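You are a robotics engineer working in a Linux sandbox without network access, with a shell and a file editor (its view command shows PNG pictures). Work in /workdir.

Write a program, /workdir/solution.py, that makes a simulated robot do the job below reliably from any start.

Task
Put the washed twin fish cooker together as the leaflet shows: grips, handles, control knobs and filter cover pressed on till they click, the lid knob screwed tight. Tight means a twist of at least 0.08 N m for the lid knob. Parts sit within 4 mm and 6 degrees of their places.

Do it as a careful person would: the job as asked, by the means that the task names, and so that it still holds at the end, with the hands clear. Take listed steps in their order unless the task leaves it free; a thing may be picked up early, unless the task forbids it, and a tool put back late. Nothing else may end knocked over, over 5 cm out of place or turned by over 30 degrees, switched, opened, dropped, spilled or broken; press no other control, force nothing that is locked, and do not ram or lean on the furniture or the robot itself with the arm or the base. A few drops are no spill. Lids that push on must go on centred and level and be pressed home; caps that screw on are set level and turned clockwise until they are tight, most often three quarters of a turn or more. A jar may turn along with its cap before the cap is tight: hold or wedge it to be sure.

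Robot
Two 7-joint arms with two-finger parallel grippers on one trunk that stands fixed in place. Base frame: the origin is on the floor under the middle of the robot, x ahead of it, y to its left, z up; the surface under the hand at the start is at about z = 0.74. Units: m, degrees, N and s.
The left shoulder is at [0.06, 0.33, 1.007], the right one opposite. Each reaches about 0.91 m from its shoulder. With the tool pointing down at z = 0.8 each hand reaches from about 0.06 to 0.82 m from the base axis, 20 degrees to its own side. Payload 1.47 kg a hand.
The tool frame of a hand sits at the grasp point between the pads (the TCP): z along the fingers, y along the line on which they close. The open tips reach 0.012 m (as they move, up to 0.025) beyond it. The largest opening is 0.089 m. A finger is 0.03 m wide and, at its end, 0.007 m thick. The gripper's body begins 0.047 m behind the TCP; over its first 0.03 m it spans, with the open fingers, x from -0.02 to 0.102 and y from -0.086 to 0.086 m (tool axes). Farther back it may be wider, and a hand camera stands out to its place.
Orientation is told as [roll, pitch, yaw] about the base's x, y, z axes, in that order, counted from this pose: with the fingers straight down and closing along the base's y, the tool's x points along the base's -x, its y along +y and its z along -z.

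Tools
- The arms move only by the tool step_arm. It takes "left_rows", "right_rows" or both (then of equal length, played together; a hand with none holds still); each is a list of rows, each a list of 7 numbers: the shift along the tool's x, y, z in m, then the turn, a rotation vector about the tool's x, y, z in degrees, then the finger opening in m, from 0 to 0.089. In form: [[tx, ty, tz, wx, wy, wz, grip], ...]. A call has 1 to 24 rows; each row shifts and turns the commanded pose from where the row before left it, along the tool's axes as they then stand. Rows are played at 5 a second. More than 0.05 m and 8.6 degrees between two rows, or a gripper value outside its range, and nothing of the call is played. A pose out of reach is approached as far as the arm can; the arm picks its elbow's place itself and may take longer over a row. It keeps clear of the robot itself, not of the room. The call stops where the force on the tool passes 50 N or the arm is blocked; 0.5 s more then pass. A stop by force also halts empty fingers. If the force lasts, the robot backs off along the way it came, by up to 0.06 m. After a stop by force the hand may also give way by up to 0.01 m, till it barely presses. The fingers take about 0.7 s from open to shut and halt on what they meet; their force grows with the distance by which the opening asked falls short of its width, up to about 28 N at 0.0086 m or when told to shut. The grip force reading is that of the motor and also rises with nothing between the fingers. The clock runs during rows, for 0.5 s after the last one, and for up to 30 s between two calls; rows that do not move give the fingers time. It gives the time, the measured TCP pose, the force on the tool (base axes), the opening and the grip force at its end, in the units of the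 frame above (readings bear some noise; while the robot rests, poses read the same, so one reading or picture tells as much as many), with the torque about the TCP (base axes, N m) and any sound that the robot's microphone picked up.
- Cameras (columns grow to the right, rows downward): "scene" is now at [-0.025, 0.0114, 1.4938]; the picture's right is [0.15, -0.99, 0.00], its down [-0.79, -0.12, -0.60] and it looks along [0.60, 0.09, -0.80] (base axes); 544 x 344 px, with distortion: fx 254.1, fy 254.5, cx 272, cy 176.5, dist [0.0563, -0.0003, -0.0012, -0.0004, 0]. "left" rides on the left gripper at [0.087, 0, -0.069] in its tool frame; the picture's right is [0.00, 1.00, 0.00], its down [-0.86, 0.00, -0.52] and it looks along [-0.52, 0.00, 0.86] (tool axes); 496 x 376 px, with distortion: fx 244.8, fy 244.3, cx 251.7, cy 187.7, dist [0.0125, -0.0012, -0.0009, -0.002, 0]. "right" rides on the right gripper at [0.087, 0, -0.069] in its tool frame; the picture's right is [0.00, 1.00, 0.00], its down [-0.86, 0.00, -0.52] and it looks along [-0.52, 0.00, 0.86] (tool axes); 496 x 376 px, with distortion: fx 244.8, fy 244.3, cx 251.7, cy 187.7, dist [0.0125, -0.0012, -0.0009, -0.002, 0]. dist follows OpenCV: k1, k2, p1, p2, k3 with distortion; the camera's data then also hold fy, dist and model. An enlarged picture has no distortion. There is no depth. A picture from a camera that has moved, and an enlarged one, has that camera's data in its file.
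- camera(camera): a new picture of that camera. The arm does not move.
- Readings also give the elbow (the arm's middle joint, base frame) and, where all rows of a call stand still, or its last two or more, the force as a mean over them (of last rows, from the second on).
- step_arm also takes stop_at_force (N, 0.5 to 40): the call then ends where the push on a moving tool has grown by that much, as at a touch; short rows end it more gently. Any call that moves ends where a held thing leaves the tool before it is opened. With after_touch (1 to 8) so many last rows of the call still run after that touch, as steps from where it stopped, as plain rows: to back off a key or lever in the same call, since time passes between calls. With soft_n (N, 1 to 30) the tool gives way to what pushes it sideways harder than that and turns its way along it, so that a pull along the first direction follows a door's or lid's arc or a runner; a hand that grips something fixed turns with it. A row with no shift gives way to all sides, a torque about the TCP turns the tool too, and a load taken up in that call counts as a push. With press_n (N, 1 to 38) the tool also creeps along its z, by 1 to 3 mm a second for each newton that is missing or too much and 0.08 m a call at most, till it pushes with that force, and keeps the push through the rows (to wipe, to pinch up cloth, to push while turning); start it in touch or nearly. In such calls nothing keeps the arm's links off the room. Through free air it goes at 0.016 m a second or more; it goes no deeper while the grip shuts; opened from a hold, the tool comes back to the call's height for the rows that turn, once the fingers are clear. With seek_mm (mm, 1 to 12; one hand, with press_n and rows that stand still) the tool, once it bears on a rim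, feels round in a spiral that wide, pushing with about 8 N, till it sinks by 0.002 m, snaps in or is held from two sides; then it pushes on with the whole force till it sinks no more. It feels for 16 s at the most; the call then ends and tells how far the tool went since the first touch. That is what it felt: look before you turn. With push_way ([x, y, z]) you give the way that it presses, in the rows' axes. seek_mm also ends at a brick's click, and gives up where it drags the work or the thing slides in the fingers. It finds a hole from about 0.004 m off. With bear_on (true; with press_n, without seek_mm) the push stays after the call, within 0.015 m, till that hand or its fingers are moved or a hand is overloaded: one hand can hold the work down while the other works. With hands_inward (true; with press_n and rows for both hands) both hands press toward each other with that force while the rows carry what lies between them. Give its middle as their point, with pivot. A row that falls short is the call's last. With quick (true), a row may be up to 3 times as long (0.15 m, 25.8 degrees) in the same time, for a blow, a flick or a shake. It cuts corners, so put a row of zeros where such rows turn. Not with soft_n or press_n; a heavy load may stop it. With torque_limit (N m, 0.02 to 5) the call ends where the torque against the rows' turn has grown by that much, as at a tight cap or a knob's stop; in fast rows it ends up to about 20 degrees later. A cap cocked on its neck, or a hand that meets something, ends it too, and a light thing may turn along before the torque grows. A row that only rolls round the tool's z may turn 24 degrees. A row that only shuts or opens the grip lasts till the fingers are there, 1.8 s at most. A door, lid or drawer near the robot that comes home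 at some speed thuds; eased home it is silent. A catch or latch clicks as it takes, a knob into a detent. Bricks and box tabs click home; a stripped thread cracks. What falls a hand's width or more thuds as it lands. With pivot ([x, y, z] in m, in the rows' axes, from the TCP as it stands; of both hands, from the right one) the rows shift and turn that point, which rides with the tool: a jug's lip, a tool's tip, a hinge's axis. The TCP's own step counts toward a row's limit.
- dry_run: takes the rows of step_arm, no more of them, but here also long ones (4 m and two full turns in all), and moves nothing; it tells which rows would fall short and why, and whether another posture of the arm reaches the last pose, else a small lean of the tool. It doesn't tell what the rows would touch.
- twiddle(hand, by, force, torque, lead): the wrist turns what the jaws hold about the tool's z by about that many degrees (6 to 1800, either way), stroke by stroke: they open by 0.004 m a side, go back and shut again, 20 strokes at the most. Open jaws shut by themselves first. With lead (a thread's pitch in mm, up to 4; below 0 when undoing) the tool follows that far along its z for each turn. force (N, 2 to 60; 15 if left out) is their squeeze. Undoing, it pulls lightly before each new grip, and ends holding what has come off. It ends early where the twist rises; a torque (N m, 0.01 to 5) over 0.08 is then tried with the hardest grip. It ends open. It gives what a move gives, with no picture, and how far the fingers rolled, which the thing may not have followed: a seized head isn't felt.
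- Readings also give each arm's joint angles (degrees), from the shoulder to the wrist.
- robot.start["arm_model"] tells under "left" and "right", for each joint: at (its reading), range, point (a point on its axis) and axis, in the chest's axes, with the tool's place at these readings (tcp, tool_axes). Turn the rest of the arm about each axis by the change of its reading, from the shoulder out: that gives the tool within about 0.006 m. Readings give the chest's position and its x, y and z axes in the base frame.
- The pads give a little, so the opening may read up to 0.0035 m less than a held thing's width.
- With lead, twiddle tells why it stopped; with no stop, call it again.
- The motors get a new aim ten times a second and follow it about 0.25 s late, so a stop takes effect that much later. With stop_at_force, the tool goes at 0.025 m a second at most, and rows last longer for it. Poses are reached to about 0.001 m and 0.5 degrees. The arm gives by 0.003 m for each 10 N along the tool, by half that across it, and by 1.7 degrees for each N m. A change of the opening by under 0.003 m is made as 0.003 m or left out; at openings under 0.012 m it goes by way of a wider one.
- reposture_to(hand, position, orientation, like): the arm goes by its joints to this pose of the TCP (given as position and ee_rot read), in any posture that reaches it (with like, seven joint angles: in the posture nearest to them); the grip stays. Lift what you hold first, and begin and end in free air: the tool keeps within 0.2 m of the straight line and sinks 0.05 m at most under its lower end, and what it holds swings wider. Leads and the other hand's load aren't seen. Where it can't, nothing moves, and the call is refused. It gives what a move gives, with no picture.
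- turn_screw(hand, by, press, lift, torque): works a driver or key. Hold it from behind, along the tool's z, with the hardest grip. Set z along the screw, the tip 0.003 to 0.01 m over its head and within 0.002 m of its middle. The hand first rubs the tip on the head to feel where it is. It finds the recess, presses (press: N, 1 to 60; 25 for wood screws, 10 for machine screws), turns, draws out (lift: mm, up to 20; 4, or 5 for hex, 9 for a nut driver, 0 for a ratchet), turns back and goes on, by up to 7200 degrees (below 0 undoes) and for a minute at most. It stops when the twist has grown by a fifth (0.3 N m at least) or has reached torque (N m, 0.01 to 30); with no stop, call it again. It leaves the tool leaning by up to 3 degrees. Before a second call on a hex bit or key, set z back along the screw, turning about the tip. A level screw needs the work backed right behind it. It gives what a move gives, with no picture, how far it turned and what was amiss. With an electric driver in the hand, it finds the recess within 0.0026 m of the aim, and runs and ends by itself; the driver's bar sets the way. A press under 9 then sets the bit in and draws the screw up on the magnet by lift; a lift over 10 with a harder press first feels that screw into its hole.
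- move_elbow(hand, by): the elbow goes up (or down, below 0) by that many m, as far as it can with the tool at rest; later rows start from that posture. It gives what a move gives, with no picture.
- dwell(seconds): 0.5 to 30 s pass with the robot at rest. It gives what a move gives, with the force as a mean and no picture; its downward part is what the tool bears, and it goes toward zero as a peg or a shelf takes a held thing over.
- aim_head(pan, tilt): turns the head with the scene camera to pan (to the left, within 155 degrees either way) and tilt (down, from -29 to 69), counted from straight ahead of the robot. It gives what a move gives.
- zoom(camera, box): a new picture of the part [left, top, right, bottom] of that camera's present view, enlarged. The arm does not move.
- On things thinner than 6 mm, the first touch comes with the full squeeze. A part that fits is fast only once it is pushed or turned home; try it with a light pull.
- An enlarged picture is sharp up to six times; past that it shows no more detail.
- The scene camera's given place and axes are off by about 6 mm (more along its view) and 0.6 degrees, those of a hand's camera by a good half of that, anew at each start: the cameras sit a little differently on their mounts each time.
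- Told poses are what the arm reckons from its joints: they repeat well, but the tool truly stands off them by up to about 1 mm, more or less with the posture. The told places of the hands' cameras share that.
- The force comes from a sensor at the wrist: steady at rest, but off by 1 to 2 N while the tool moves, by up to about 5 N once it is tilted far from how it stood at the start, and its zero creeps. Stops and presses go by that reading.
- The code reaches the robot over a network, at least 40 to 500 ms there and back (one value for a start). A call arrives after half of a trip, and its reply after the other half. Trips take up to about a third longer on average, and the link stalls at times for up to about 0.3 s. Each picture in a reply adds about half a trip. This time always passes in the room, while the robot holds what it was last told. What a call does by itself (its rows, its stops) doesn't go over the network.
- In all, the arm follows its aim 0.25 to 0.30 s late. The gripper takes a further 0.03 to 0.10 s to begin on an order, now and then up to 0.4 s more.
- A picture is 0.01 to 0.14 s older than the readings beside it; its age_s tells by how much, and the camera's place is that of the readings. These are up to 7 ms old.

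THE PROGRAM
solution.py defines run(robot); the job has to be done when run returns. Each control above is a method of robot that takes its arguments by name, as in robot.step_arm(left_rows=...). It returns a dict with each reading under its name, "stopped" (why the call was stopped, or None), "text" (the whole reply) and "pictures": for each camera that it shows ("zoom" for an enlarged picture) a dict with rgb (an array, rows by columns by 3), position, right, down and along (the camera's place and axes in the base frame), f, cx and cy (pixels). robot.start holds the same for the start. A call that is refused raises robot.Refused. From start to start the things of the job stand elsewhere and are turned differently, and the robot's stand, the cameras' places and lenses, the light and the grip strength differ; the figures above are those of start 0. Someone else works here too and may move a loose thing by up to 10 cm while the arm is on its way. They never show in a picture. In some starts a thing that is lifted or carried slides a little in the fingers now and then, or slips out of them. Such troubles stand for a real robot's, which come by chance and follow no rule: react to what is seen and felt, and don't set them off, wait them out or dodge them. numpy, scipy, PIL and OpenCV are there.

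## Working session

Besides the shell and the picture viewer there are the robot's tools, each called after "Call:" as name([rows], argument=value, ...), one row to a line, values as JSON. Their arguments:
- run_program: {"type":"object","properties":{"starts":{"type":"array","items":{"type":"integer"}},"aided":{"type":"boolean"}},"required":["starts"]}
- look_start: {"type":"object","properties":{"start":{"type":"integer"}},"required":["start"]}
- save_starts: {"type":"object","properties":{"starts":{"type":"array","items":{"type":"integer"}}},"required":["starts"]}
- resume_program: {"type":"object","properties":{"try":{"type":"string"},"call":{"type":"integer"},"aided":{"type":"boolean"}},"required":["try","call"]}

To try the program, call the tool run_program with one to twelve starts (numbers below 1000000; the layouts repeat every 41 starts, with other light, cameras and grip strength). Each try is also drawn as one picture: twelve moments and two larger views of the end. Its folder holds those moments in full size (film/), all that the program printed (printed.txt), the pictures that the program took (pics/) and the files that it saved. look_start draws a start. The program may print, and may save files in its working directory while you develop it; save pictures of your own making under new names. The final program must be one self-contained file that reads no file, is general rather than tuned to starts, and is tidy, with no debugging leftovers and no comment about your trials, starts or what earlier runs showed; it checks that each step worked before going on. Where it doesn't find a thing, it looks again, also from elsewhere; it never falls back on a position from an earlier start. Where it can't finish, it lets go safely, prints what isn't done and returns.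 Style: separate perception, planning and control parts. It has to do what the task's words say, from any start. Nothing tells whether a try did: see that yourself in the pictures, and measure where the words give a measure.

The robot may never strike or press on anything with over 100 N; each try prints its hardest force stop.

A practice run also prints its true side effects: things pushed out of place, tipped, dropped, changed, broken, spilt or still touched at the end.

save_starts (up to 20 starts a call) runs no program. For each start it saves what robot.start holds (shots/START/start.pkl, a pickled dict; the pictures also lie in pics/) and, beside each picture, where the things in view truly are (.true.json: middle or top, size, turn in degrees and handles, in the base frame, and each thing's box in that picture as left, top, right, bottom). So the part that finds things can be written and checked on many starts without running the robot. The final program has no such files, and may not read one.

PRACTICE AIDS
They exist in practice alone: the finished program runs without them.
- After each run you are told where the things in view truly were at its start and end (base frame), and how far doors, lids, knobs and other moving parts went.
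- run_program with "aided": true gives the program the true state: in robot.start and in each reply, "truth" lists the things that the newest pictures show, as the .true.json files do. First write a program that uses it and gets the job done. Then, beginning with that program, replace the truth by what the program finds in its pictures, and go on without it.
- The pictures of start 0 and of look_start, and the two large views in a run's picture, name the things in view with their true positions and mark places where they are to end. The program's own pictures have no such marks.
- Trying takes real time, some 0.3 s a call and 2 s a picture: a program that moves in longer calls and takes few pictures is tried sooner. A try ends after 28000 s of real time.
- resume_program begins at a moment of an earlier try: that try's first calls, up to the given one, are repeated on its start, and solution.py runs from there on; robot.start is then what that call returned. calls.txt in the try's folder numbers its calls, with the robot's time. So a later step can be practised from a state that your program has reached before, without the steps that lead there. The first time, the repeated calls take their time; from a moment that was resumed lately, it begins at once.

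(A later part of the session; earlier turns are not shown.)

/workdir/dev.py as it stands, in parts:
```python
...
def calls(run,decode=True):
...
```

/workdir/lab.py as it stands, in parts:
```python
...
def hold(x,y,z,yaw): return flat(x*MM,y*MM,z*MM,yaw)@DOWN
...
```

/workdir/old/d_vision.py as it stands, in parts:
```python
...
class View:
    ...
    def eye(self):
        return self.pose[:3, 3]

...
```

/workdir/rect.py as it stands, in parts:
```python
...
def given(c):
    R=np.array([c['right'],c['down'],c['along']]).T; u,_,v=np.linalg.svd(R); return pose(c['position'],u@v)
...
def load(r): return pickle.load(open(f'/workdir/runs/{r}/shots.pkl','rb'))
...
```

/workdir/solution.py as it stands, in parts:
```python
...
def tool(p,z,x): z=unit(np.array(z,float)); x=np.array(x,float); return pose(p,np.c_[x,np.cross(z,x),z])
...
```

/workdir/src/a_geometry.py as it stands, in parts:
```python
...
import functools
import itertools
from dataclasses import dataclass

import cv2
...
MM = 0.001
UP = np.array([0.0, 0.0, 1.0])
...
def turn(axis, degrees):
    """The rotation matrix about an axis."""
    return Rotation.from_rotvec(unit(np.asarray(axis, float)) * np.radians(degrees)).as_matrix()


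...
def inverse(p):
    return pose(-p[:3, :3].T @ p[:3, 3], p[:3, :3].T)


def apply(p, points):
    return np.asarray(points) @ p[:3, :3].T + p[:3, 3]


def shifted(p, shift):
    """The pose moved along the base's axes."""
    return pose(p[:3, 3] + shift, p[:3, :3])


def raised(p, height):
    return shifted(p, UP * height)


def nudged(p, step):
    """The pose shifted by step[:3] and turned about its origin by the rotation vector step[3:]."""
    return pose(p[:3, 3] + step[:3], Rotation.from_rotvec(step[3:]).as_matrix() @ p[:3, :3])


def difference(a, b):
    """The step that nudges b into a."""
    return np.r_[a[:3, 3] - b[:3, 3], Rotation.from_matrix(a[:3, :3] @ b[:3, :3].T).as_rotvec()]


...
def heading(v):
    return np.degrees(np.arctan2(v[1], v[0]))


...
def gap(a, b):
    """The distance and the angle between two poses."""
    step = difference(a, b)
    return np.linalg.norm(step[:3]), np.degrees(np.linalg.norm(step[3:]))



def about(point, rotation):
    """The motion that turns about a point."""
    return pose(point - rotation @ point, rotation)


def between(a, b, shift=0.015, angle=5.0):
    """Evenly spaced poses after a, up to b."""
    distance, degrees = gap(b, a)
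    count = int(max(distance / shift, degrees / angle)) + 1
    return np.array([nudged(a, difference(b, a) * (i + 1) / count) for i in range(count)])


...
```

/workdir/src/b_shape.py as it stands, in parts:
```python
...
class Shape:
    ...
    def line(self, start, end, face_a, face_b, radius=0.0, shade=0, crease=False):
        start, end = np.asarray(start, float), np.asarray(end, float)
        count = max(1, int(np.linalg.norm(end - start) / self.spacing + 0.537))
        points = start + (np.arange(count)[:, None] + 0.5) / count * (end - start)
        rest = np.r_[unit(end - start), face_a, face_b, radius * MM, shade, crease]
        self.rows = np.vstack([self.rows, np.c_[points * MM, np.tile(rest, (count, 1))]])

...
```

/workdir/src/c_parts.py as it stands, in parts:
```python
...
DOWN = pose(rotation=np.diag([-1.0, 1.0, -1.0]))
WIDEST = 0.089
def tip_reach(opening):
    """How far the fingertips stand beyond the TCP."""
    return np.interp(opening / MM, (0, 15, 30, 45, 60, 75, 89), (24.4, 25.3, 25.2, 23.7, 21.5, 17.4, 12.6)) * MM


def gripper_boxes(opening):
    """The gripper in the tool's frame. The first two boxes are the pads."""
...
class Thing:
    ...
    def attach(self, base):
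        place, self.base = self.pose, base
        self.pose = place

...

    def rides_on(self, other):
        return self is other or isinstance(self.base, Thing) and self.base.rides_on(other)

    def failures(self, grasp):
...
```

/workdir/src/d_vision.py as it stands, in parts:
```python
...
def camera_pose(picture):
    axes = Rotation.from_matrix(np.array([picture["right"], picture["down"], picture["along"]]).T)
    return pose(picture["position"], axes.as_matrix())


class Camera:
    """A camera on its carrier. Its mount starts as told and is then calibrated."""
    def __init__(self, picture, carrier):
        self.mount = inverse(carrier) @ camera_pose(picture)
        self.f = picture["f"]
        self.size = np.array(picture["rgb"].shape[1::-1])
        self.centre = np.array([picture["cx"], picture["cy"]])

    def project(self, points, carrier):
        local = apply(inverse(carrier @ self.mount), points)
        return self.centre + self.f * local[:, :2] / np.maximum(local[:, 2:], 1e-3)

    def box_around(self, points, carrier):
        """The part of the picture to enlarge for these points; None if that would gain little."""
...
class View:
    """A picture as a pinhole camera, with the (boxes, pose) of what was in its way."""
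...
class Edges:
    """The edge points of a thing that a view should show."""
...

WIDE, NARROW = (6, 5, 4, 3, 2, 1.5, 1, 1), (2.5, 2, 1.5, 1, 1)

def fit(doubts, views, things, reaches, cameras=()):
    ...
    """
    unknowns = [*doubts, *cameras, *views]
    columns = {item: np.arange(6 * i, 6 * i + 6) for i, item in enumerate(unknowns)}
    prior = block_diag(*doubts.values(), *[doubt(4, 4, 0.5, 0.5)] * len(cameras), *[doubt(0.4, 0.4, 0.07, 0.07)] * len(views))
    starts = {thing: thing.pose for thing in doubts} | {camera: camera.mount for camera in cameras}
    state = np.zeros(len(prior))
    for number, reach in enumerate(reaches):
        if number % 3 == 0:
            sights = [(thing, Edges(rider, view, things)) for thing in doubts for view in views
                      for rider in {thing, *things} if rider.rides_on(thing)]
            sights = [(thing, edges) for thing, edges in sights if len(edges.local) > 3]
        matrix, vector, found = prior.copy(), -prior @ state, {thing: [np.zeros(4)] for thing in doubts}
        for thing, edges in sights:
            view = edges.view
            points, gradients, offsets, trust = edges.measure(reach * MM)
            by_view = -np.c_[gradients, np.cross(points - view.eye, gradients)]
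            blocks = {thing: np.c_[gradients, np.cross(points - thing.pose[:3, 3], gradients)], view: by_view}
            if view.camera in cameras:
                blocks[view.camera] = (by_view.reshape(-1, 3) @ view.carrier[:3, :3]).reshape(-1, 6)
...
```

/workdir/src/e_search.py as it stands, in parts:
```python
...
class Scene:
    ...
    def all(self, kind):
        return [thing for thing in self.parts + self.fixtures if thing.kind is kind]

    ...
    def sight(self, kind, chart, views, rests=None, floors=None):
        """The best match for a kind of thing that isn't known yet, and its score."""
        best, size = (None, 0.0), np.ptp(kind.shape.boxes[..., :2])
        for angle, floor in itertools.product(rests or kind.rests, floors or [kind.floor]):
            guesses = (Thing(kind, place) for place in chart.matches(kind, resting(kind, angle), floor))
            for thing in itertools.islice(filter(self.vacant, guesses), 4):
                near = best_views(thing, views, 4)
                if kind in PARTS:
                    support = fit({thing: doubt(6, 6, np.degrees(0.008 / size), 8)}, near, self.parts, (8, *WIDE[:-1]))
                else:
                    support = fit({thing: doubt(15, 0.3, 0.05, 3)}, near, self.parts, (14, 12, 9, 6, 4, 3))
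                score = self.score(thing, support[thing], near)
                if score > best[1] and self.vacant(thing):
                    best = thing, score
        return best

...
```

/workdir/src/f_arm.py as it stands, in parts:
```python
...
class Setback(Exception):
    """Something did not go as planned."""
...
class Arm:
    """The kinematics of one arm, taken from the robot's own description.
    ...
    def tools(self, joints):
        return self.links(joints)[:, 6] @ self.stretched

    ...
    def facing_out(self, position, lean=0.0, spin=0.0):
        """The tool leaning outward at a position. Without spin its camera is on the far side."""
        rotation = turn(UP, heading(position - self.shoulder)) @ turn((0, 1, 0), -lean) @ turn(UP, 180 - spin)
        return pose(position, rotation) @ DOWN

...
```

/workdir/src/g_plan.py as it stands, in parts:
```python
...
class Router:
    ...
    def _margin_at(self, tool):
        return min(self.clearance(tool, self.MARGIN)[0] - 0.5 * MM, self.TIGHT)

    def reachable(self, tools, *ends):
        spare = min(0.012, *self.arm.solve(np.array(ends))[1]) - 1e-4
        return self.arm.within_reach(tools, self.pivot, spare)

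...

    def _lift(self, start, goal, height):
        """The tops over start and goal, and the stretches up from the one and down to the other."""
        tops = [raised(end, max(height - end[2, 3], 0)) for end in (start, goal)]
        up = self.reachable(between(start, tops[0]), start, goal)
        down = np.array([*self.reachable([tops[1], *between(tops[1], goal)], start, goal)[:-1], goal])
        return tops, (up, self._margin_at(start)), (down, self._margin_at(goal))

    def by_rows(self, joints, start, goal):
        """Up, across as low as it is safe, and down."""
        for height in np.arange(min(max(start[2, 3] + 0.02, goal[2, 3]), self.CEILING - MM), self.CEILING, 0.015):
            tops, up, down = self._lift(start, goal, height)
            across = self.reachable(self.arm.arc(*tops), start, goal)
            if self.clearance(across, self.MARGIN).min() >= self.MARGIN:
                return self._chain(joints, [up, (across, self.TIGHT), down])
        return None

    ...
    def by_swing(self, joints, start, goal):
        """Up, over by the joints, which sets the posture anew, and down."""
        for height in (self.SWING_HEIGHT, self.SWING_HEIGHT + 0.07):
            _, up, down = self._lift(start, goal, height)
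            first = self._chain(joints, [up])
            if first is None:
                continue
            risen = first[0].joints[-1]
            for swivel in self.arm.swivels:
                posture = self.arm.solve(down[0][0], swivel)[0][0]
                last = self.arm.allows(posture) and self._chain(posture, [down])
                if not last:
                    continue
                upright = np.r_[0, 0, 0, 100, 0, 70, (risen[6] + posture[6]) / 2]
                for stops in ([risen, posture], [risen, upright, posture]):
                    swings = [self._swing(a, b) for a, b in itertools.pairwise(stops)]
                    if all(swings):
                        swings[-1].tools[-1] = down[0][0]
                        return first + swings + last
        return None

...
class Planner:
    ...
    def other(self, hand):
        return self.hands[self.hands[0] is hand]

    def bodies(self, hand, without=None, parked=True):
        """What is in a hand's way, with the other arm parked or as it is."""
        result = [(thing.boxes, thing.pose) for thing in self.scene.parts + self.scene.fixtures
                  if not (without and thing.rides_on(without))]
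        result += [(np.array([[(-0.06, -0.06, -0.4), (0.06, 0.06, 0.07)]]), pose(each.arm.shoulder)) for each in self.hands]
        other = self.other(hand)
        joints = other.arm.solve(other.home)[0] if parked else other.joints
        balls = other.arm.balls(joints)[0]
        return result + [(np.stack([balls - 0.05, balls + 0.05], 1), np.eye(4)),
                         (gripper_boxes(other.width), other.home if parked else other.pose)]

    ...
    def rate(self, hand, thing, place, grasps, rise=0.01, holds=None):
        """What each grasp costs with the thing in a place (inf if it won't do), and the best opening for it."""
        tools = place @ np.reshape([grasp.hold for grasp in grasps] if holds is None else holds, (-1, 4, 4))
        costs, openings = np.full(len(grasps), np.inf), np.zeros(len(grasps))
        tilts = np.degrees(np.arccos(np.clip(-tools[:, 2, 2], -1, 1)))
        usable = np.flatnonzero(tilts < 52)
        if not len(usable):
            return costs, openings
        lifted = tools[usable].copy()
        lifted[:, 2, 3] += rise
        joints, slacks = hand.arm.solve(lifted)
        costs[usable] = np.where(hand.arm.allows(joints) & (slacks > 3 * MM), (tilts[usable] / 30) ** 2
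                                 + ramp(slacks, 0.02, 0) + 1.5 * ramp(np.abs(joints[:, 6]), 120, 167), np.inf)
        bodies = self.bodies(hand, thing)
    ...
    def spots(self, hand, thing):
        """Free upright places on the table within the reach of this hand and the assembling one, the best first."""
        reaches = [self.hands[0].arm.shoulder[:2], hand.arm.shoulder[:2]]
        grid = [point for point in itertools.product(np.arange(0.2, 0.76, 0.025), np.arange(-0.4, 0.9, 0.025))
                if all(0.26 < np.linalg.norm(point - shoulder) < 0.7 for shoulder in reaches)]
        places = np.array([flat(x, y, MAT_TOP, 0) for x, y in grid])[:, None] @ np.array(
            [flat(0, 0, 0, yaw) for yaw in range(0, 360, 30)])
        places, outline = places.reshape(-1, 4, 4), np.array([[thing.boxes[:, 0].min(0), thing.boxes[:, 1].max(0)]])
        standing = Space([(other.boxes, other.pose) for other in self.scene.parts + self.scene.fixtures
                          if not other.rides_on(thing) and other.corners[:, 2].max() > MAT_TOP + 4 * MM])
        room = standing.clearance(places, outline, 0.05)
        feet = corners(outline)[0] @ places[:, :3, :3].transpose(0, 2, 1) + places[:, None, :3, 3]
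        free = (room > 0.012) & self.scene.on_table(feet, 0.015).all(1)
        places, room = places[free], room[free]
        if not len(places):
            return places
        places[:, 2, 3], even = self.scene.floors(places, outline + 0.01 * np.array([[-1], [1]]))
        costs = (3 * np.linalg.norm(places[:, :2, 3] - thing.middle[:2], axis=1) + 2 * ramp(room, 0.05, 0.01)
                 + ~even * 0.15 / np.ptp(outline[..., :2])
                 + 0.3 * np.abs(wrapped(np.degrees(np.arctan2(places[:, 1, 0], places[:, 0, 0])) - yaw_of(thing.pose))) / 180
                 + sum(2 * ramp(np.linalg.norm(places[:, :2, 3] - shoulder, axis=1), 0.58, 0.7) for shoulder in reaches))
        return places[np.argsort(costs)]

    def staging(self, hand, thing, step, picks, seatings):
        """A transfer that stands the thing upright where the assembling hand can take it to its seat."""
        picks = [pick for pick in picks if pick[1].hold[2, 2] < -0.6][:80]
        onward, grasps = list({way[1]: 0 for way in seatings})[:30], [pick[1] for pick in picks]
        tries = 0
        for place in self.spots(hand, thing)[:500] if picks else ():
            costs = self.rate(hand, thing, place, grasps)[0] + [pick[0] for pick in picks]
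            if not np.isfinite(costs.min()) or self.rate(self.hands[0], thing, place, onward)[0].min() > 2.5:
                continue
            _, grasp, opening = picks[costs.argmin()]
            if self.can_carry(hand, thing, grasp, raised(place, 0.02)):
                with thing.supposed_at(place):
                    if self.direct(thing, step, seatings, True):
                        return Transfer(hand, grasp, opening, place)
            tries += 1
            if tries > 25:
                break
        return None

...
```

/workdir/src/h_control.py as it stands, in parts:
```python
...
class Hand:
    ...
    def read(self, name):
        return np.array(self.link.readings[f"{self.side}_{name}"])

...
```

```bash
cd /workdir && python3 - <<'EOF'
s=open('src/g_plan.py').read()
old=s[s.index("    def _lift(self"):s.index("    def by_rows(self")]
new='''    def _lift(self, start, goal, height, inset=0.0):
        """The tops over start and goal, and the stretches up from the one and down to the other.

        An inset moves the tops toward the robot's middle, away from the wall.
        """
        tops, ways = [], []
        for end in (start, goal):
            rise = max(height - end[2, 3], 0)
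            knee = raised(end, min(rise, 0.07))
            tops.append(shifted(raised(end, rise), (0, -np.sign(end[1, 3]) * inset * (rise > 0.1), 0)))
            ways.append(np.array([end, *self.reachable([*between(end, knee), *between(knee, tops[-1])], start, goal)]))
        return tops, (ways[0][1:], self._margin_at(start)), (ways[1][::-1], self._margin_at(goal))

'''
s=s.replace(old,new)
s=s.replace('''        for height in (self.SWING_HEIGHT, self.SWING_HEIGHT + 0.07):
            _, up, down = self._lift(start, goal, height)
''','''        for rise, inset in ((0, 0), (0, 0.12), (0.07, 0)):
            _, up, down = self._lift(start, goal, self.SWING_HEIGHT + rise, inset)
''')
s=s.replace("tilts < 52","tilts < 76").replace("pick[1].hold[2, 2] < -0.6","pick[1].hold[2, 2] < -0.3")
open('src/g_plan.py','w').write(s)
EOF
cat > tmp/both.sh <<'EOF'
cd /workdir; python3 tmp/plantest.py 0 1 2 3 4 5 6 7 8 9 > tmp/o1.txt 2>&1 &
python3 tmp/plantest.py 10 11 12 13 14 15 16 17 18 19 > tmp/o2.txt 2>&1; wait; cat tmp/o1.txt tmp/o2.txt
EOF
time bash tmp/both.sh
```

```text
0 housing [0.6  0.26] -82 L L L L L L L rL L L lL lL L rL rL rL rL
1 housing [0.58 0.24] 161 L lL L L L L L rL L L L rL L rL rL plL rL
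2   !! lid knob no hand can take the lid knob where it lies [ 0.746 -0.413  0.747] 0.6
2 housing [0.63 0.27] 168 L lL L L L L L rL L L L lL L rL rL ! rL
3 housing [0.59 0.23] 91 L lL L L L L L rL L L L L L rL rL rL rL
4 housing [0.5  0.22] -15 L L L L L L L rL L L L L lL rL rL plL rL
5 housing [0.56 0.26] -94 L L L L L L L rL L L L L L rL rL rL rL
6 housing [0.62 0.26] 174 L L L L L L L rL L L L rL L rL rL rL rL
7 housing [0.51 0.26] -90 L L L L L L L rL L L L L L rL rL plL rL
8 housing [0.54 0.2 ] -93 L L L L L L L rL L L L L L rL rL rL rL
9 housing [0.53 0.25] -88 L L L L L L L rL L L L rL L rL rL rL rL
10   !! grease filter no hand can take the grease filter where it lies [ 0.72  -0.256  0.748] 0.2
10 housing [0.54 0.17] 175 L L lL L L L L lL L L L rL L ! rL plL rL
11   !! charcoal filter no hand can take the charcoal filter where it lies [ 0.664 -0.365  0.748] 8.4
11 housing [0.54 0.29] -162 L lL L L L L L L L L L L L rL ! rL rL
12 housing [0.58 0.16] -85 L L L L L L L rL L rL rL rL L rL rL rL rL
13 housing [0.52 0.21] -92 L L L L L L L rL L L L L L rL rL plL rL
14 housing [0.57 0.27] -88 L L L L L L L rL L L L lL L rL rL rL rL
15 housing [0.55 0.28] -91 L L L L L L L L L L L L L rL rL rL rL
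16 housing [0.62 0.25] -87 L L L L L L L rL L L lL lL L rL rL plL rL
17 housing [0.58 0.18] -92 L L L L L L L rL L rL rL rL L rL rL rL rL
18 housing [0.56 0.28] -170 L L L L L L L rL L L L L L rL rL rL rL
19 housing [0.5  0.27] -96 L lL L L L L L rL L L L L L rL rL plL rL
real	1m45.397s
user	3m16.269s
sys	0m4.135s
```

```bash
cd /workdir && python3 tmp/d2.py 2 15 | cut -c1-220; python3 tmp/d2.py 10 13 | cut -c1-220;  python3 tmp/d2.py 11 14 | cut -c1-220
```

```text
lid knob [ 0.746 -0.413  0.747] 106
seatings 396 [(np.float64(0.0), np.float64(0.0), -120, 180), (np.float64(0.0), np.float64(0.0), -90, 180), (np.float64(0.0), np.float64(0.0), 90, 180), (np.float64(0.0), np.float64(0.0), -60, 180)]
left 0 []
right 4 [(np.float64(1.5), [0.0, 22.0, 25.0], -90, 100), (np.float64(1.8), [0.0, 22.0, 25.0], 90, 100), (np.float64(2.6), [0.0, 24.0, 26.0], -90, 100)]
 to [(False, [-13.0, -30.0, 16.0, 97.0, 30.0, 23.0, -20.0]), (True, [33.0, 42.0, -52.0, 68.0, 42.0, 69.0, -32.0]), (False, [20.0, 57.0, -41.0, 80.0, 58.0, 46.0, -56.0])]
 spots 2856 [([0.47, -0.07], 120), ([0.47, -0.07], 90), ([0.45, -0.1], 120), ([0.45, -0.1], 90), ([0.5, -0.05], 120)]
grease filter [ 0.72  -0.256  0.748] -118
seatings 122 [(np.float64(0.0), np.float64(0.9), 180, 180), (np.float64(0.0), np.float64(0.9), -90, 180), (np.float64(0.0), np.float64(0.9), 90, 180), (np.float64(0.0), np.float64(0.9), 0, 180)]
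left 0 []
right 0 []
charcoal filter [ 0.664 -0.365  0.748] 91
seatings 120 [(np.float64(0.0), np.float64(0.9), 180, 180), (np.float64(0.0), np.float64(0.9), -90, 180), (np.float64(0.0), np.float64(0.9), 90, 180), (np.float64(0.0), np.float64(0.9), 0, 180)]
left 0 []
right 21 [(np.float64(1.5), [0.0, 0.0, 27.0], 0, 180), (np.float64(1.5), [0.0, 0.0, 27.0], 180, 180), (np.float64(1.5), [2.0, 0.0, 29.0], 0, 175)]
 to None
  start clr [0.02] goal clr [0.0025] j [-13. -30.  16.  97.  30.  23. -20.] [[  21.   44.  -30.   93.   26.   50. -110.]] [0.116]
   up 1.159 clr 0.02 0.002 allows True room 0.045 arrive 0.0 [-13. -30.  16.  97.  30.  23. -20.]
   across 1.159 clr -0.019 0.002 allows True room -0.044 arrive 0.0 [  6.  31. -19.  45.  10.  99. -98.]
   down 1.159 clr 0.0025 0.002 allows True room 0.013 arrive 0.0 [  10.   41.  -16.   94.   14.   48. -103.]
   swing 1.02 20 [  22.   31.  -37.   72.   18.   83. -104.] True True clr 0.006 room -0.007 downclr 0.002 0.021
   swing 1.02 35 [  33.   38.  -57.   71.   31.   87. -111.] True True clr -0.027 room -0.028 downclr 0.002 0.031
   swing 1.02 5 [  4.  27. -10.  72.   5.  81. -97.] True True clr 0.03 room 0.003 downclr 0.002 0.01
   swing 1.09 20 [  14.   33.  -32.   55.   17.   96. -102.] True True clr 0.002 room -0.016 downclr 0.002 0.018
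   swing 1.09 35 [  23.   38.  -52.   54.   30.   99. -108.] True True clr -0.037 room -0.042 downclr 0.002 0.026
   swing 1.09 5 [  2.  31.  -8.  55.   4.  95. -96.] True True clr 0.03 room 0.0 downclr 0.002 0.005
```

```bash
cd /workdir && cat runs/020_start0/solution.py | head -60; echo ------; cat runs/013_start0/solution.py | head -50; grep -rhoE "heard[^.\\]{0,60}" runs/*/printed.txt | sort | uniq -c | sort -rn | head; python3 - <<'EOF'
import dev
C=dev.calls('021',False)
for n,k,r in C[:9]: print(n,list((r.get('pictures') or {}).keys()), r.get('clock'))
print([c for c in C if c[0]=='step_arm'][-3][2]['text'])
EOF
```

```text
import sys; sys.path.insert(0,'/workdir')
import dev
for f in ('a_geometry','f_arm'): exec(open(f'/workdir/src/{f}.py').read())
DOWN=pose(rotation=np.diag([-1.,1,-1])); WIDEST=0.089
class Camera:
    def __init__(s,p,t): s.mount=inverse(t)@pose(p['position'],np.array([p['right'],p['down'],p['along']]).T)
exec(open('/workdir/src/h_control.py').read())
def station(hand,eye,roll=0,lean=28):
    az=heading(np.array(eye)-hand.arm.shoulder)
    R=turn(UP,az+roll)@turn((0,1,0),-lean)@turn(UP,180)@DOWN[:3,:3]
    return pose(np.array(eye)-R@hand.camera.mount[:3,3],R)
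def run(robot):
    robot=dev.Recorder(robot); link=Link(robot)
    L,R=Hand(link,Arm(robot.start,'left',0)),Hand(link,Arm(robot.start,'right',20))
    def shots(h,tiles=True):
        robot.camera(camera=h.side)
        if tiles: robot.zoom(camera=h.side,box=[124,84,372,272])
        if 'so far' in link.readings['text']: print(h.side,link.readings['text'][-200:])
    L.swing(station(L,(0.44,0.78,1.19))); L.play([np.zeros(6)]); shots(L)
    R.swing(station(R,(0.70,-0.04,1.19))); R.play([np.zeros(6)]); shots(R)
    for e in [(0.68,-0.30,1.19),(0.42,-0.26,1.19)]:
        R.follow([station(R,e)],BRISK); shots(R)
    for e in [(0.60,0.64,1.19),(0.38,0.50,1.19),(0.62,0.25,1.19),(0.42,0.04,1.19)]:
        L.follow([station(L,e)],BRISK); shots(L)
------
import sys; sys.path.insert(0,'/workdir')
from lab import *
def about(p,axis,deg):
    R=turn(axis,deg); p=np.array(p)*MM; return pose(p-R@p,R)
def run(robot):
    L=Lab(robot); H=FIT['housing']@mm(0.5,0,0,0.2)
    goal=H@mm(0,0,27,180); P=FIT['pot']
    th=25
    g0=hold(0,95.75,98-28.4+25,0)
    g0=[g0,g0@mm(0,0,0,180)][0]
    g=about((0,103,98),(1,0,0),-th)@g0
    print(g.round(3))
    L.jump(raised(P@g@mm(0,0,-50),0.02)); L.go(P@g@mm(0,0,-40),w=0.04); L.go(P@g,step=0.01,stop_at_force=10); L.grip(0); L.pic(names=['pot'])
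    L.go(raised(L.T(),0.02),step=0.005,still=3); L.pic(names=['pot'])
    L.go(raised(L.T(),0.14),step=0.02,still=3); L.pic(names=['pot'])
    L.via(raised(goal@g,0.14),step=0.025,deg=5,still=3); L.go(raised(goal@g,0.11),still=3); L.pic(names=['pot'],frame=H); L.pic('scene')
    L.go(raised(goal@g,0.036),step=0.005,stop_at_force=6); L.pic(names=['pot','hous'],frame=H)
    for a in (20,15,10,5,0):
        L.go(raised(goal@about((0,103,98),(1,0,0),-a)@g0,0.036),deg=2.5); L.pic(names=['pot','hous'],frame=H)
    L.go(raised(goal@g0,-0.005),step=0.004,stop_at_force=7); L.pic(names=['pot','hous'],frame=H)
    L.grip(0.035); L.up(0.95); L.pic(names=['pot','hous'],frame=H)
      5 heard: snap']
start ['scene', 'right', 'left'] 0.0
reposture_to [] 3.4
reposture_to [] 6.6
reposture_to [] 9.7
step_arm [] 10.5
aim_head [] 11.7
step_arm [] 12.5
zoom ['zoom'] None
step_arm [] 13.9
clock: 34.5
left_position: [0.5195, 0.0211, 1.0503]
left_ee_rot: [90.1, -0.2, 180.0]
left_wrist_force: [-0.3, 0.5, 0.7]
left_mean force: [-0.26, 0.61, 0.73]
left_moment: [0.12, 0.0, 0.04]
left_gripper_width: 0.034
left_finger_force: 0.0
left_joint angles: [0.9, 11.4, 8.4, 122.5, 95.2, 82.4, -44.1]
left_elbow: [0.1691, 0.3211, 1.2839]
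right_position: [0.5201, -0.0202, 1.0503]
right_ee_rot: [7.5, 90.0, -82.5]
right_wrist_force: [2.8, -0.1, -2.0]
right_mean force: [2.68, -0.17, -1.82]
right_moment: [0.3, 0.0, 0.42]
right_gripper_width: 0.018
right_finger_force: 0.1
right_joint angles: [61.8, 19.7, -58.4, 122.9, 105.5, 97.7, -131.8]
right_elbow: [0.1581, -0.241, 1.2741]
left joints allow a turn about the tool's z of: [130.0, -220.0]
chest position: [-0.0, -0.0001, 1.0069]
chest axes: [[1.0, 0.0, 0.0], [0.0, 1.0, 0.0], [0.0, 0.0, 1.0]]
head pan, tilt: [-9.9, 40.1]
```

```bash
cd /workdir && cat lab.py | head -80; tail -25 runs/017_start0/solution.py; tail -22 runs/018_start0/solution.py
```

```text
import sys; sys.path.insert(0,'/workdir')
for _f in ('a_geometry','f_arm'): exec(open(f'/workdir/src/{_f}.py').read())
import pickle
DOWN=pose(rotation=np.diag([-1.,1,-1]))
def hold(x,y,z,yaw): return flat(x*MM,y*MM,z*MM,yaw)@DOWN
def mm(x,y,z,yaw=0): return flat(x*MM,y*MM,z*MM,yaw)
FIT=pickle.load(open('/workdir/tmp/fit7.pkl','rb'))[1]
ST0=pickle.load(open('/workdir/shots/0/start.pkl','rb'))
class Lab:
    def __init__(s,robot):
        s.r=robot; s.st=robot.start; s.shots=[]
        if 'left_position' not in s.st: s.st=robot.dwell(seconds=0.5)
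        chest=pose(ST0['chest position'],np.array(ST0['chest axes']).T)
        s.A={h:Arm(ST0['arm_model'][h],chest) for h in('left','right')}
        s.w={h:min(s.st[h+'_gripper_width'],0.089) for h in s.A}
    def T(s,h='left'): return pose(s.st[h+'_position'],Rotation.from_euler('xyz',s.st[h+'_ee_rot'],degrees=True).as_matrix())@DOWN
    def brief(s,h,tag='',T=None):
        st=s.st
        extra=[l for l in st['text'].split('\n') if not l.startswith(('left_','right_','chest','head','clock','stops so','left joints','right joints'))]
        e='' if T is None else 'err %s %s'%((difference(s.T(h),T)[:3]*1e3).round(1),np.degrees(difference(s.T(h),T)[3:]).round(1))
        print(f"{st['clock']:.0f}",tag,h[0],st[h+'_position'],'F',st[h+'_wrist_force'],'M',st[h+'_moment'],'w',st[h+'_gripper_width'],st[h+'_finger_force'],e,extra)
    def best(s,Ts,h='left',sw=None):
        sw=(0 if h=='left' else 20) if sw is None else sw
        P=[s.A[h].solve(np.array(T),sw) for T in Ts]
        c=[np.abs(p.joints[:,6]).max() for p in P]; print('j7',np.round(c),'slack',[p.slack.min().round(3) for p in P])
        return int(np.argmin(c))
    def jump(s,T,h='left',sw=None):
        sw=(0 if h=='left' else 20) if sw is None else sw
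        q=s.A[h].solve(T,sw).joints[0]
        e=Rotation.from_matrix((T@DOWN)[:3,:3]).as_euler('xyz',degrees=True)
        s.st=s.r.reposture_to(hand=h,position=T[:3,3].tolist(),orientation=e.tolist(),like=q.tolist()); s.brief(h,'jump',T)
    def rows(s,T0,T,w,step,deg):
        d=difference(T,T0); n=int(max(np.ceil(np.linalg.norm(d[:3])/step),np.ceil(np.degrees(np.linalg.norm(d[3:]))/deg),1))
        f=np.arange(n+1)/n
        if n>2: n=n+2; u=np.r_[0.25,0.7,np.ones(n-4),0.7,0.25]; f=np.r_[0,np.cumsum(u)]/u.sum()
        P=[nudged(T0,d*k) for k in f]; rows=[]
        for a,b in zip(P,P[1:]):
            r=inverse(a)@b; rows.append([*map(float,r[:3,3]),*map(float,np.degrees(Rotation.from_matrix(r[:3,:3]).as_rotvec())),float(w)])
        return rows
    def go(s,T,h='left',w=None,step=0.035,deg=7,tag='go',still=0,**kw):
        if w is not None: s.w[h]=w
        rows=s.rows(s.T(h),T,s.w[h],step,deg)+[[0.]*6+[float(s.w[h])]]*still
        for i in range(0,len(rows),24):
            s.st=s.r.step_arm(**{h+'_rows':rows[i:i+24]},**kw)
            if s.st['stopped']: break
        s.brief(h,tag,T)
    def via(s,T,h='left',**kw):
        """go with a turn that keeps j7 off its limit"""
        T0=s.T(h); sw=0 if h=='left' else 20
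        d=difference(T,T0); mid=nudged(T0,d/2); alt=pose(mid[:3,3],turn(UP,180)@mid[:3,:3])
        q0,q1=s.st[h+'_joint angles'][6],s.A[h].solve(T,sw).joints[0,6]
        m=[s.A[h].solve(x,sw).joints[0,6] for x in (mid,alt)]
        if abs(m[1]-(q0+q1)/2)<abs(m[0]-(q0+q1)/2): s.go(alt,h,**kw)
        s.go(T,h,**kw)
    def up(s,z,h='left',**kw):
        T=s.T(h); T[2,3]=z; s.go(T,h,**kw)
    def grip(s,w,h='left'):
        s.w[h]=w; s.st=s.r.step_arm(**{h+'_rows':[[0.]*6+[float(w)]]}); s.brief(h,'grip')
    def still(s,n,h='left',tag='still',**kw):
        s.st=s.r.step_arm(**{h+'_rows':[[0.]*6+[float(s.w[h])]]*n},**kw); s.brief(h,tag)
    def pic(s,h='left',names=(),tag='',box=None,frame=None):
        r=s.r.camera(camera=h) if box is None else s.r.zoom(camera=h,box=[int(round(b)) for b in box])
        c=dict(r['pictures'][h if box is None else 'zoom'])
        c['rgb']=np.array(c['rgb']); c['tag']=tag; c['cam']=h; c['truth']=r.get('truth'); c['box']=box
        c['st']={k:v for k,v in s.st.items() if k.startswith(('left_','right_','head'))}
        s.shots.append(c); pickle.dump(s.shots,open('shots.pkl','wb'))
        tr=r.get('truth') or []
        if isinstance(tr,dict): tr=tr.get('things',[])
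        for t in tr:
            if any(n in t['name'] for n in names):
                ex='' if frame is None else 'in frame %s yaw %.0f'%((apply(inverse(frame),t['centre'])*1e3).round(1),wrapped(t['yaw']-yaw_of(frame)))
                print('   TRUTH',t['name'],t['centre'],t['yaw'],'tilt',t['tilt'],t['foot_top_z'],ex)
        return c
    def pick(s,obj,gs,goal,w,h='left',z=0.98):
        k=s.best([[obj@g,goal@g] for g in gs],h); g=gs[k]; T=obj@g
        A=T.copy(); A[2,3]=z
        s.jump(A,h); s.go(raised(T,0.03),h,w=w); s.go(T,h,step=0.01,stop_at_force=10); s.grip(0,h)
        return g
def both(x,y,z,yaw): return [hold(x,y,z,yaw),hold(x,y,z,yaw+180)]
def about(p,axis,deg):
    R=turn(axis,deg); p=np.array(p)*MM; return pose(p-R@p,R)
def ferry(L,obj,gs,st,w,names):
    g=L.pick(obj,gs,st,w,'right',0.84)
    put(L,st,g,names,None,0.005,0.88,(),w,h='right')
def run(robot):
    L=Lab(robot); H=FIT['housing']@mm(0.5,-0.5,0,0.3); D=H@mm(0,0.2,121,-0.3)
    goal=D@mm(0,22,11)
    g=L.pick(mm(480.4,-119.4,748),both(0,0,27,0),goal,0.06,z=0.9)
    L.up(0.97); L.via(raised(goal@g,0.06)); L.go(raised(goal@g,0.022),still=2); L.go(raised(goal@g,0.02),still=2); L.pic(names=['grease'],frame=D)
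    L.go(raised(goal@g,-0.005),step=0.002,stop_at_force=2); c=L.pic(names=['grease'],frame=D); L.pic(box=(170,170,330,290))
    L.grip(0.046); L.pic(names=['grease'],frame=D); L.up(0.97); L.pic(names=['grease'],frame=D)
    goal=D@mm(0,-42,11)
    g=L.pick(mm(480.1,-39.7,748),both(0,0,42,0),goal,0.055,z=0.9)
    L.up(0.97); L.via(raised(goal@g,0.06)); L.go(raised(goal@g,0.018),still=2); L.go(raised(goal@g,0.015),still=2); L.pic(names=['lid knob'],frame=D)
    L.go(raised(goal@g,-0.005),step=0.002,stop_at_force=3); L.pic(names=['lid knob'],frame=D)
    L.still(4,press_n=4); L.pic(names=['lid knob'],frame=D)
    for i in range(3):
        L.st=robot.twiddle(hand='left',by=720,force=15,torque=0.15,lead=1.25); L.brief('left','twiddle'); L.pic(names=['lid'],frame=D)
    L.w['left']=0.05
    L.up(0.97); L.pic(names=['lid'],frame=D)
    goal=D@mm(0,22,20)
    g=L.pick(mm(560.1,-80,748),both(0,0,21.5,90),goal,0.088,z=0.9)
    put(L,goal,g,['cover','lid'],D,0.014,0.97,(6,10,14,18,22),0.085)
    L.jump(hold(400,450,1100,180)); L.pic('scene')
import sys; sys.path.insert(0,'/workdir')
from lab import *
def run(robot):
    L=Lab(robot); L.w['left']=0; H=FIT['housing']@mm(0.5,-0.5,0,0.3); D=H@mm(0,0.2,121,-0.3)
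    L.pic(names=['cover'],frame=D)
    L.st=robot.step_arm(left_rows=[[0.]*7]*2,press_n=20,seek_mm=5); L.brief('left','seek'); L.pic(names=['cover','cooker lid'],frame=D)
    L.pic(box=(130,150,370,330))
    L.st=robot.step_arm(left_rows=[[0.]*7]*4,press_n=24,soft_n=2); L.brief('left','press'); L.pic(names=['cover','cooker lid'],frame=D)
    L.still(2); L.still(2)
    L.grip(0.088); L.up(0.97); L.up(0.97); L.pic(names=['cover','cooker lid'],frame=D); L.pic(box=(130,100,370,280))
```

```bash
cd /workdir && grep -h " grip " runs/01[3-7]_start0/printed.txt | grep -v "w 0.0[0-9]* 0\.[0-9] " | cut -c1-140 | head -24; python3 - <<'EOF'
import dev
C=dev.calls('021',False)
for n,k,r in C:
    if n=='camera' and k['camera']=='left': print({a:b for a,b in r['pictures']['left'].items() if a!='png'}); break
EOF
grep -h -E "go l|still l|seek|press" runs/013_start0/printed.txt | cut -c1-170 | tail -9
```

```text
52 grip l [0.6019, 0.7636, 0.8457] F [0.3, 0.0, 0.9] M [-0.03, 0.04, -0.04] w 0.014 27.5  []
97 grip l [0.6114, 0.5581, 0.8702] F [-0.6, 0.2, 0.3] M [-0.11, -0.15, -0.01] w 0.048 27.5  []
136 grip l [0.3267, 0.7969, 0.777] F [0.2, -0.1, 0.4] M [0.02, 0.03, 0.01] w 0.03 27.7  []
172 grip l [0.4035, 0.1486, 0.8289] F [-0.1, 0.3, 0.8] M [-0.02, -0.04, 0.0] w 0.024 27.8  []
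199 grip r [0.5302, -0.3646, 0.8085] F [-0.1, -0.4, 0.1] M [0.03, -0.05, 0.0] w 0.004 25.6  []
230 grip l [0.3308, 0.0897, 0.8074] F [0.7, -1.1, 3.0] M [-0.17, 0.03, 0.03] w 0.004 25.9  []
260 grip l [0.5836, 0.6287, 0.837] F [0.4, 0.2, 0.5] M [0.04, 0.0, -0.02] w 0.024 27.7  []
290 grip l [0.3387, -0.3136, 0.8342] F [-0.6, 0.2, 0.6] M [-0.02, -0.08, 0.02] w 0.024 28.0  []
322 grip l [0.5364, 0.304, 0.8769] F [-0.2, -0.2, 1.2] M [0.06, -0.02, 0.0] w 0.024 28.0  []
337 grip l [0.7613, 0.0322, 0.7787] F [-0.3, -0.4, 0.3] M [0.02, -0.03, 0.02] w 0.0265 28.1  []
370 grip l [0.7075, 0.0319, 0.7786] F [-0.3, -0.3, 0.9] M [-0.05, -0.08, 0.05] w 0.0265 28.2  []
403 grip l [0.5366, -0.0319, 0.7812] F [0.5, -0.4, 0.4] M [0.17, 0.1, -0.02] w 0.066 27.8  []
431 grip r [0.7407, -0.1288, 0.7757] F [-0.4, -0.1, 0.1] M [0.02, -0.07, -0.01] w 0.0408 28.0  []
454 grip r [0.6895, -0.3457, 0.7895] F [-0.4, -0.1, 0.1] M [0.02, -0.07, 0.0] w 0.0335 28.0  []
484 grip r [0.7404, -0.2777, 0.7735] F [-0.3, -0.1, 0.2] M [0.02, -0.07, -0.01] w 0.058 27.4  []
512 grip l [0.48, -0.119, 0.7752] F [0.1, 0.2, 0.6] M [-0.03, -0.01, 0.01] w 0.0408 27.4  []
535 grip l [0.4802, -0.0399, 0.7901] F [0.1, 0.0, 0.7] M [0.01, 0.0, 0.01] w 0.0335 28.1  []
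675 grip l [0.5596, -0.0804, 0.7692] F [0.0, 0.0, 0.7] M [0.02, -0.01, 0.01] w 0.074 27.7  []
{'position': array([0.6064, 0.2193, 1.051 ]), 'right': array([-0.0014, -0.0024,  1.    ]), 'down': array([-8.561e-01,  5.168e-01,  2.000e-04]), 'along': array([-0.5168, -0.8561, -0.0028]), 'f': 244.8, 'cx': 251.7, 'cy': 187.7, 'fy': 244.3, 'dist': array([ 0.0125, -0.0012, -0.0009, -0.002 ,  0.    ]), 'model': 'radial', 'age_s': 0.023}
68 go l [0.5099, 0.2479, 0.9748] F [-0.8, -0.4, -5.1] M [-0.02, 0.36, 0.02] w 0.0135 28.0 err [-0.4 -0.2 -0.3] [ 0.  -0.1 -0.1] []
72 go l [0.51, 0.2481, 0.9011] F [-0.8, -0.4, -5.5] M [-0.01, 0.33, 0.02] w 0.0135 28.0 err [-0.3 -0.   0. ] [-0.1  0.   0.4] []
74 go l [0.5133, 0.2487, 0.902] F [4.5, -0.7, -6.1] M [0.18, -0.08, 0.32] w 0.0135 28.2 err [3.  0.6 1.6] [-0.1 -1.3  0.1] []
76 go l [0.5106, 0.2473, 0.9015] F [6.3, 0.0, -4.3] M [-0.02, -0.23, -0.09] w 0.014 28.1 err [ 0.4 -0.8  1.8] [ 0.1 -0.4  0.1] []
78 go l [0.5104, 0.2488, 0.8989] F [6.2, 0.0, -4.6] M [-0.1, -0.22, 0.24] w 0.0145 27.8 err [ 0.4  0.7 -0.1] [-0.2  0.  -0. ] []
79 go l [0.5092, 0.248, 0.8982] F [5.4, 0.1, -4.3] M [-0.03, -0.09, 0.24] w 0.0145 27.8 err [-0.6 -0.1 -0.1] [ 0.1 -0.   0.1] []
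81 go l [0.5092, 0.2482, 0.8978] F [4.9, 0.5, -4.0] M [0.05, -0.01, 0.28] w 0.014 28.2 err [-0.3  0.2  0.1] [-0.1  0.3  0.1] []
84 go l [0.5065, 0.2477, 0.8689] F [-1.1, 0.0, -0.6] M [-0.37, -0.42, -0.03] w 0.014 28.1 err [-3.  -0.3 12.2] [ 0.5 -2.4 -0. ] ["stopped in row 11 (left hand): the force
87 go l [0.5067, 0.2476, 0.9504] F [0.1, -0.2, 0.1] M [0.03, 0.03, -0.01] w 0.0348 0.0 err [-0.2 -0.2  0.4] [ 0.  -0.1 -0. ] []
```

```bash
cd /workdir && cat > src/h_control.py <<'EOF'


# ======================================================================================
# Control: moving, feeling and looking with the hands
# ======================================================================================


@dataclass(frozen=True)
class Pace:
    """The longest shift and turn of one row."""
    shift: float
    turn: float


BRISK, STEADY, GENTLE, CREEP = Pace(0.04, 8.0), Pace(0.025, 6.0), Pace(0.01, 2.5), Pace(0.0025, 1.5)


class Link:
    """The robot, its newest readings and the count of the clicks that it has heard."""

    def __init__(self, robot):
        self.robot, self.readings, self.clicks = robot, robot.start, 0

    def call(self, tool, **arguments):
        self.readings = getattr(self.robot, tool)(**arguments)
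        self.clicks += bool(re.search(r"heard.*(snap|click)", self.readings["text"]))
        return self.readings

    def picture(self, camera, box=None):
        if box is None:
            return self.robot.camera(camera=camera)["pictures"][camera]
        return self.robot.zoom(camera=camera, box=box)["pictures"]["zoom"]


def roll_pitch_yaw(rotation):
    yaw = heading(rotation[:, 0])
    pitch = heading((np.hypot(*rotation[:2, 0]), -rotation[2, 0]))
    rest = turn((0, 1, 0), -pitch) @ turn(UP, -yaw) @ rotation
    return [float(heading(rest[1:, 1])), float(pitch), float(yaw)]


class Hand:
    """One arm with its gripper and camera. Its home is out of the other arm's way."""

    def __init__(self, link, side, swivels, home, lean):
        self.link, self.side = link, side
        self.arm = Arm(link.readings, side, swivels)
        self.home = self.arm.facing_out(self.arm.shoulder + home, lean)
        self.camera = Camera(link.readings["pictures"][side], self.pose)
        self.opening, self.load = WIDEST, None

    def read(self, name):
        return np.array(self.link.readings[f"{self.side}_{name}"])

    @property
    def pose(self):
        return pose(self.read("position"), Rotation.from_euler("xyz", self.read("ee_rot"), degrees=True).as_matrix()) @ DOWN

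    @property
    def joints(self):
        return self.read("joint angles")

    @property
    def width(self):
        return float(np.clip(self.read("gripper_width"), 0, WIDEST))

    def play(self, steps, **options):
        """Plays steps along the tool's axes. Tells whether a touch that was asked for has ended them."""
        rows = [[*map(float, step), float(self.opening)] for step in steps]
        stopped = self.link.call("step_arm", **{f"{self.side}_rows": rows}, **options)["stopped"]
        if stopped and "as was asked" not in stopped and "seek_mm" not in options:
            raise Setback(f"the {self.side} hand was {stopped}")
        return bool(stopped)

    def follow(self, path, pace, **options):
        """Moves through the poses, easing in and out. Tells whether it ended at a touch."""
        path = [self.pose, *path]
        steps = np.array([difference(b, a) for a, b in itertools.pairwise(path)])
        lengths = np.maximum(np.linalg.norm(steps[:, :3], axis=1) / pace.shift,
                             np.degrees(np.linalg.norm(steps[:, 3:], axis=1)) / pace.turn)
        marks = np.r_[0, np.cumsum(lengths + 1e-9)]
        for begin, end in itertools.pairwise(np.linspace(0, marks[-1], int(marks[-1] / 20) + 2)):
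            count = int(np.ceil(end - begin))
            shares = np.r_[0.3, 0.7, np.ones(count - 2), 0.7, 0.3] if count > 2 else np.ones(count)
            places = np.interp(begin + (end - begin) * np.cumsum(shares) / shares.sum(), marks, np.arange(len(marks)))
            legs = np.minimum(places.astype(int), len(steps) - 1)
            poses = [self.pose] + [nudged(path[leg], steps[leg] * (place - leg)) for leg, place in zip(legs, places)]
            moves = [difference(inverse(a) @ b, np.eye(4)) for a, b in itertools.pairwise(poses)]
            if self.play([np.r_[move[:3], np.degrees(move[3:])] for move in moves] + [np.zeros(6)], **options):
                return True
        return False

    def move(self, goal, pace=GENTLE, **options):
        """Goes straight to the pose and corrects what the readings show to be left. Tells whether it touched."""
        for _ in range(3):
            distance, angle = gap(self.pose, goal)
            if distance < 0.4 * MM and angle < 0.4:
                break
            if self.follow([goal], pace, **options):
                return True
        return False

    def swing(self, goal, posture):
        """Goes by the joints, in parts short enough for the tool to stay near the straight line."""
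        halfway = (self.joints + posture) / 2
        middle, ends = self.arm.tools(halfway)[0], np.array([self.pose[:3, 3], goal[:3, 3]])
        divisible = np.abs(posture - self.joints).max() > 20
        if not divisible or (np.linalg.norm(middle[:3, 3] - ends.mean(0)) < 0.15 and middle[2, 3] > ends[:, 2].min() - 0.03):
            try:
                stopped = self.link.call("reposture_to", hand=self.side, position=goal[:3, 3].tolist(),
                                         orientation=roll_pitch_yaw((goal @ DOWN)[:3, :3]), like=posture.tolist())["stopped"]
            except self.link.robot.Refused as refusal:
                if not divisible:
                    raise Setback(f"the {self.side} arm can't swing there: {refusal}") from refusal
            else:
                if stopped:
                    raise Setback(f"the {self.side} hand was {stopped}")
                return
        self.swing(middle, halfway)
        self.swing(goal, posture)

    def travel(self, legs):
        for leg in legs:
            if leg.swing:
                self.swing(leg.tools[-1], leg.joints[-1])
            elif any(gap(self.pose, tool) > (MM, 0) or gap(self.pose, tool)[1] > 1 for tool in leg.tools):
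                self.follow(leg.tools, STEADY if self.load else BRISK)

    def grip(self, opening):
        self.opening = min(opening, WIDEST)
        if abs(self.width - self.opening) > 1.5 * MM:
            self.play([np.zeros(6)])

    def hold(self, thing):
        """Notes what the hand holds from now on, or that it holds nothing."""
        if self.load and self.load.base is self:
            self.load.attach(None)
        self.load = thing
        if thing:
            thing.attach(self)

    def back_off(self, distance):
        self.move(self.pose @ pose((0, 0, -distance)), STEADY)

    def press(self, force, **options):
        """Pushes straight down with the force."""
        self.play([np.zeros(6)] * 4, press_n=force, push_way=(-self.pose[2, :3]).tolist(), **options)

    def twiddle(self, angle, torque, lead):
        """Turns what the jaws hold. Tells whether it has become tight."""
        reply = self.link.call("twiddle", hand=self.side, by=angle, force=15, torque=torque, lead=lead)
        self.opening = self.width
        return "rose to the torque" in reply["text"]

    def look(self, points=None):
        """A new view, enlarged to the points if any are given."""
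        picture = self.link.picture(self.side, None if points is None else self.camera.box_around(points, self.pose))
        carrier = self.camera.carrier_of(picture)
        return View(picture, self.camera, carrier, [(gripper_boxes(self.width)[:9], carrier)])
EOF
python3 - <<'EOF'
s=open('/workdir/src/a_geometry.py').read()
s=s.replace("import itertools\n","import itertools\nimport re\n").replace("\n\n\n\ndef about","\n\n\ndef about")
s=s.replace('''def about(point''','''def near(a, b, distance, angle):
    return all(np.less(gap(a, b), (distance, angle)))


def about(point''')
open('/workdir/src/a_geometry.py','w').write(s)
s=open('/workdir/src/h_control.py').read()
s=s.replace("any(gap(self.pose, tool) > (MM, 0) or gap(self.pose, tool)[1] > 1 for tool in leg.tools)","not all(near(self.pose, tool, MM, 1) for tool in leg.tools)")
s=s.replace('''            distance, angle = gap(self.pose, goal)
            if distance < 0.4 * MM and angle < 0.4:
''','''            if near(self.pose, goal, 0.4 * MM, 0.4):
''')
open('/workdir/src/h_control.py','w').write(s)

s=open('/workdir/src/d_vision.py').read()
s=s.replace("        self.mount = inverse(carrier) @ camera_pose(picture)\n","        self.told = self.mount = inverse(carrier) @ camera_pose(picture)\n")
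s=s.replace('''    def project(self, points, carrier):''','''    def carrier_of(self, picture):
        return camera_pose(picture) @ inverse(self.told)

    def project(self, points, carrier):''')
s=s.replace('''            sights = [(thing, Edges(rider, view, things)) for thing in doubts for view in views
                      for rider in {thing, *things} if rider.rides_on(thing)]
''','''            sights = [(bearer, Edges(rider, view, things)) for rider in dict.fromkeys([*doubts, *things])
                      if (bearer := rider.borne_by(doubts)) for view in views]
''')
s=s.replace('''WIDE, NARROW =''','''def doubt_in_hand(thing, tool, width):
    """A held thing may slide and turn between the pads, but hardly any other way."""
    pads = apply(tool, (0, 0, tip_reach(width) - 0.008)) - thing.pose[:3, 3]
    to_tool = block_diag(tool[:3, :3].T, tool[:3, :3].T)
    to_tool[:3, 3:] = tool[:3, :3].T @ np.cross(np.eye(3), pads).T
    return to_tool.T @ np.diag(np.r_[np.array([1.5, 0.5, 2.0]) * MM, np.radians([1, 3, 1])] ** -2.0) @ to_tool


WIDE, NARROW =''')
open('/workdir/src/d_vision.py','w').write(s)

s=open('/workdir/src/c_parts.py').read()
s=s.replace('''    def rides_on(self, other):
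        return self is other or isinstance(self.base, Thing) and self.base.rides_on(other)
''','''    def borne_by(self, things):
        """The first of the things that is this one or bears it, if any."""
        if self in things:
            return self
        return self.base.borne_by(things) if isinstance(self.base, Thing) else None
''')
open('/workdir/src/c_parts.py','w').write(s)
s=open('/workdir/src/g_plan.py').read()
s=s.replace("if not (without and thing.rides_on(without))]","if not thing.borne_by([without])]").replace("not other.rides_on(thing)","not other.borne_by([thing])")
open('/workdir/src/g_plan.py','w').write(s)
s=open('/workdir/src/e_search.py').read()
s=s.replace("near = best_views","close = best_views").replace("}, near, self.parts","}, close, self.parts").replace("support[thing], near)","support[thing], close)")
open('/workdir/src/e_search.py','w').write(s)
EOF
grep -n "near" src/a_geometry.py src/d_vision.py src/e_search.py src/f_arm.py src/g_plan.py | cut -c1-150
```

```text
src/a_geometry.py:106:def near(a, b, distance, angle):
src/a_geometry.py:136:        near = np.flatnonzero(((self.centres + self.extents > (centres - extents).min((0, 1)))
src/a_geometry.py:138:        apart = np.abs(centres[:, :, None] - self.centres[near]) - extents[:, :, None] - self.extents[near]
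src/a_geometry.py:140:        mine, theirs, other = turned[which], self.axes[near[other]].transpose(0, 2, 1), near[other]
src/a_geometry.py:151:        """How far points are from the nearest obstacle."""
src/d_vision.py:176:        near = steps / reaches
src/d_vision.py:177:        merit = np.sqrt(middle) * np.exp(-0.7 * near ** 2) * straight
src/d_vision.py:178:        merit *= (middle >= left) & (middle > right) & (np.abs(near) <= 1)
src/f_arm.py:144:        nearest = np.interp(tools[:, 2, 3] - self.shoulder[2], (-0.13, 0.0), (0.15, 0.30))
src/f_arm.py:145:        tools[:, :3, 3] += unit(out) * np.maximum(nearest - np.linalg.norm(out, axis=1), 0)[:, None]
src/g_plan.py:29:        """Whether the arm keeps its limits and its distance, or at least gets no nearer to anything than it is."""
src/g_plan.py:345:        """The next transfer that brings the thing to its seat, or nearer to it."""
```

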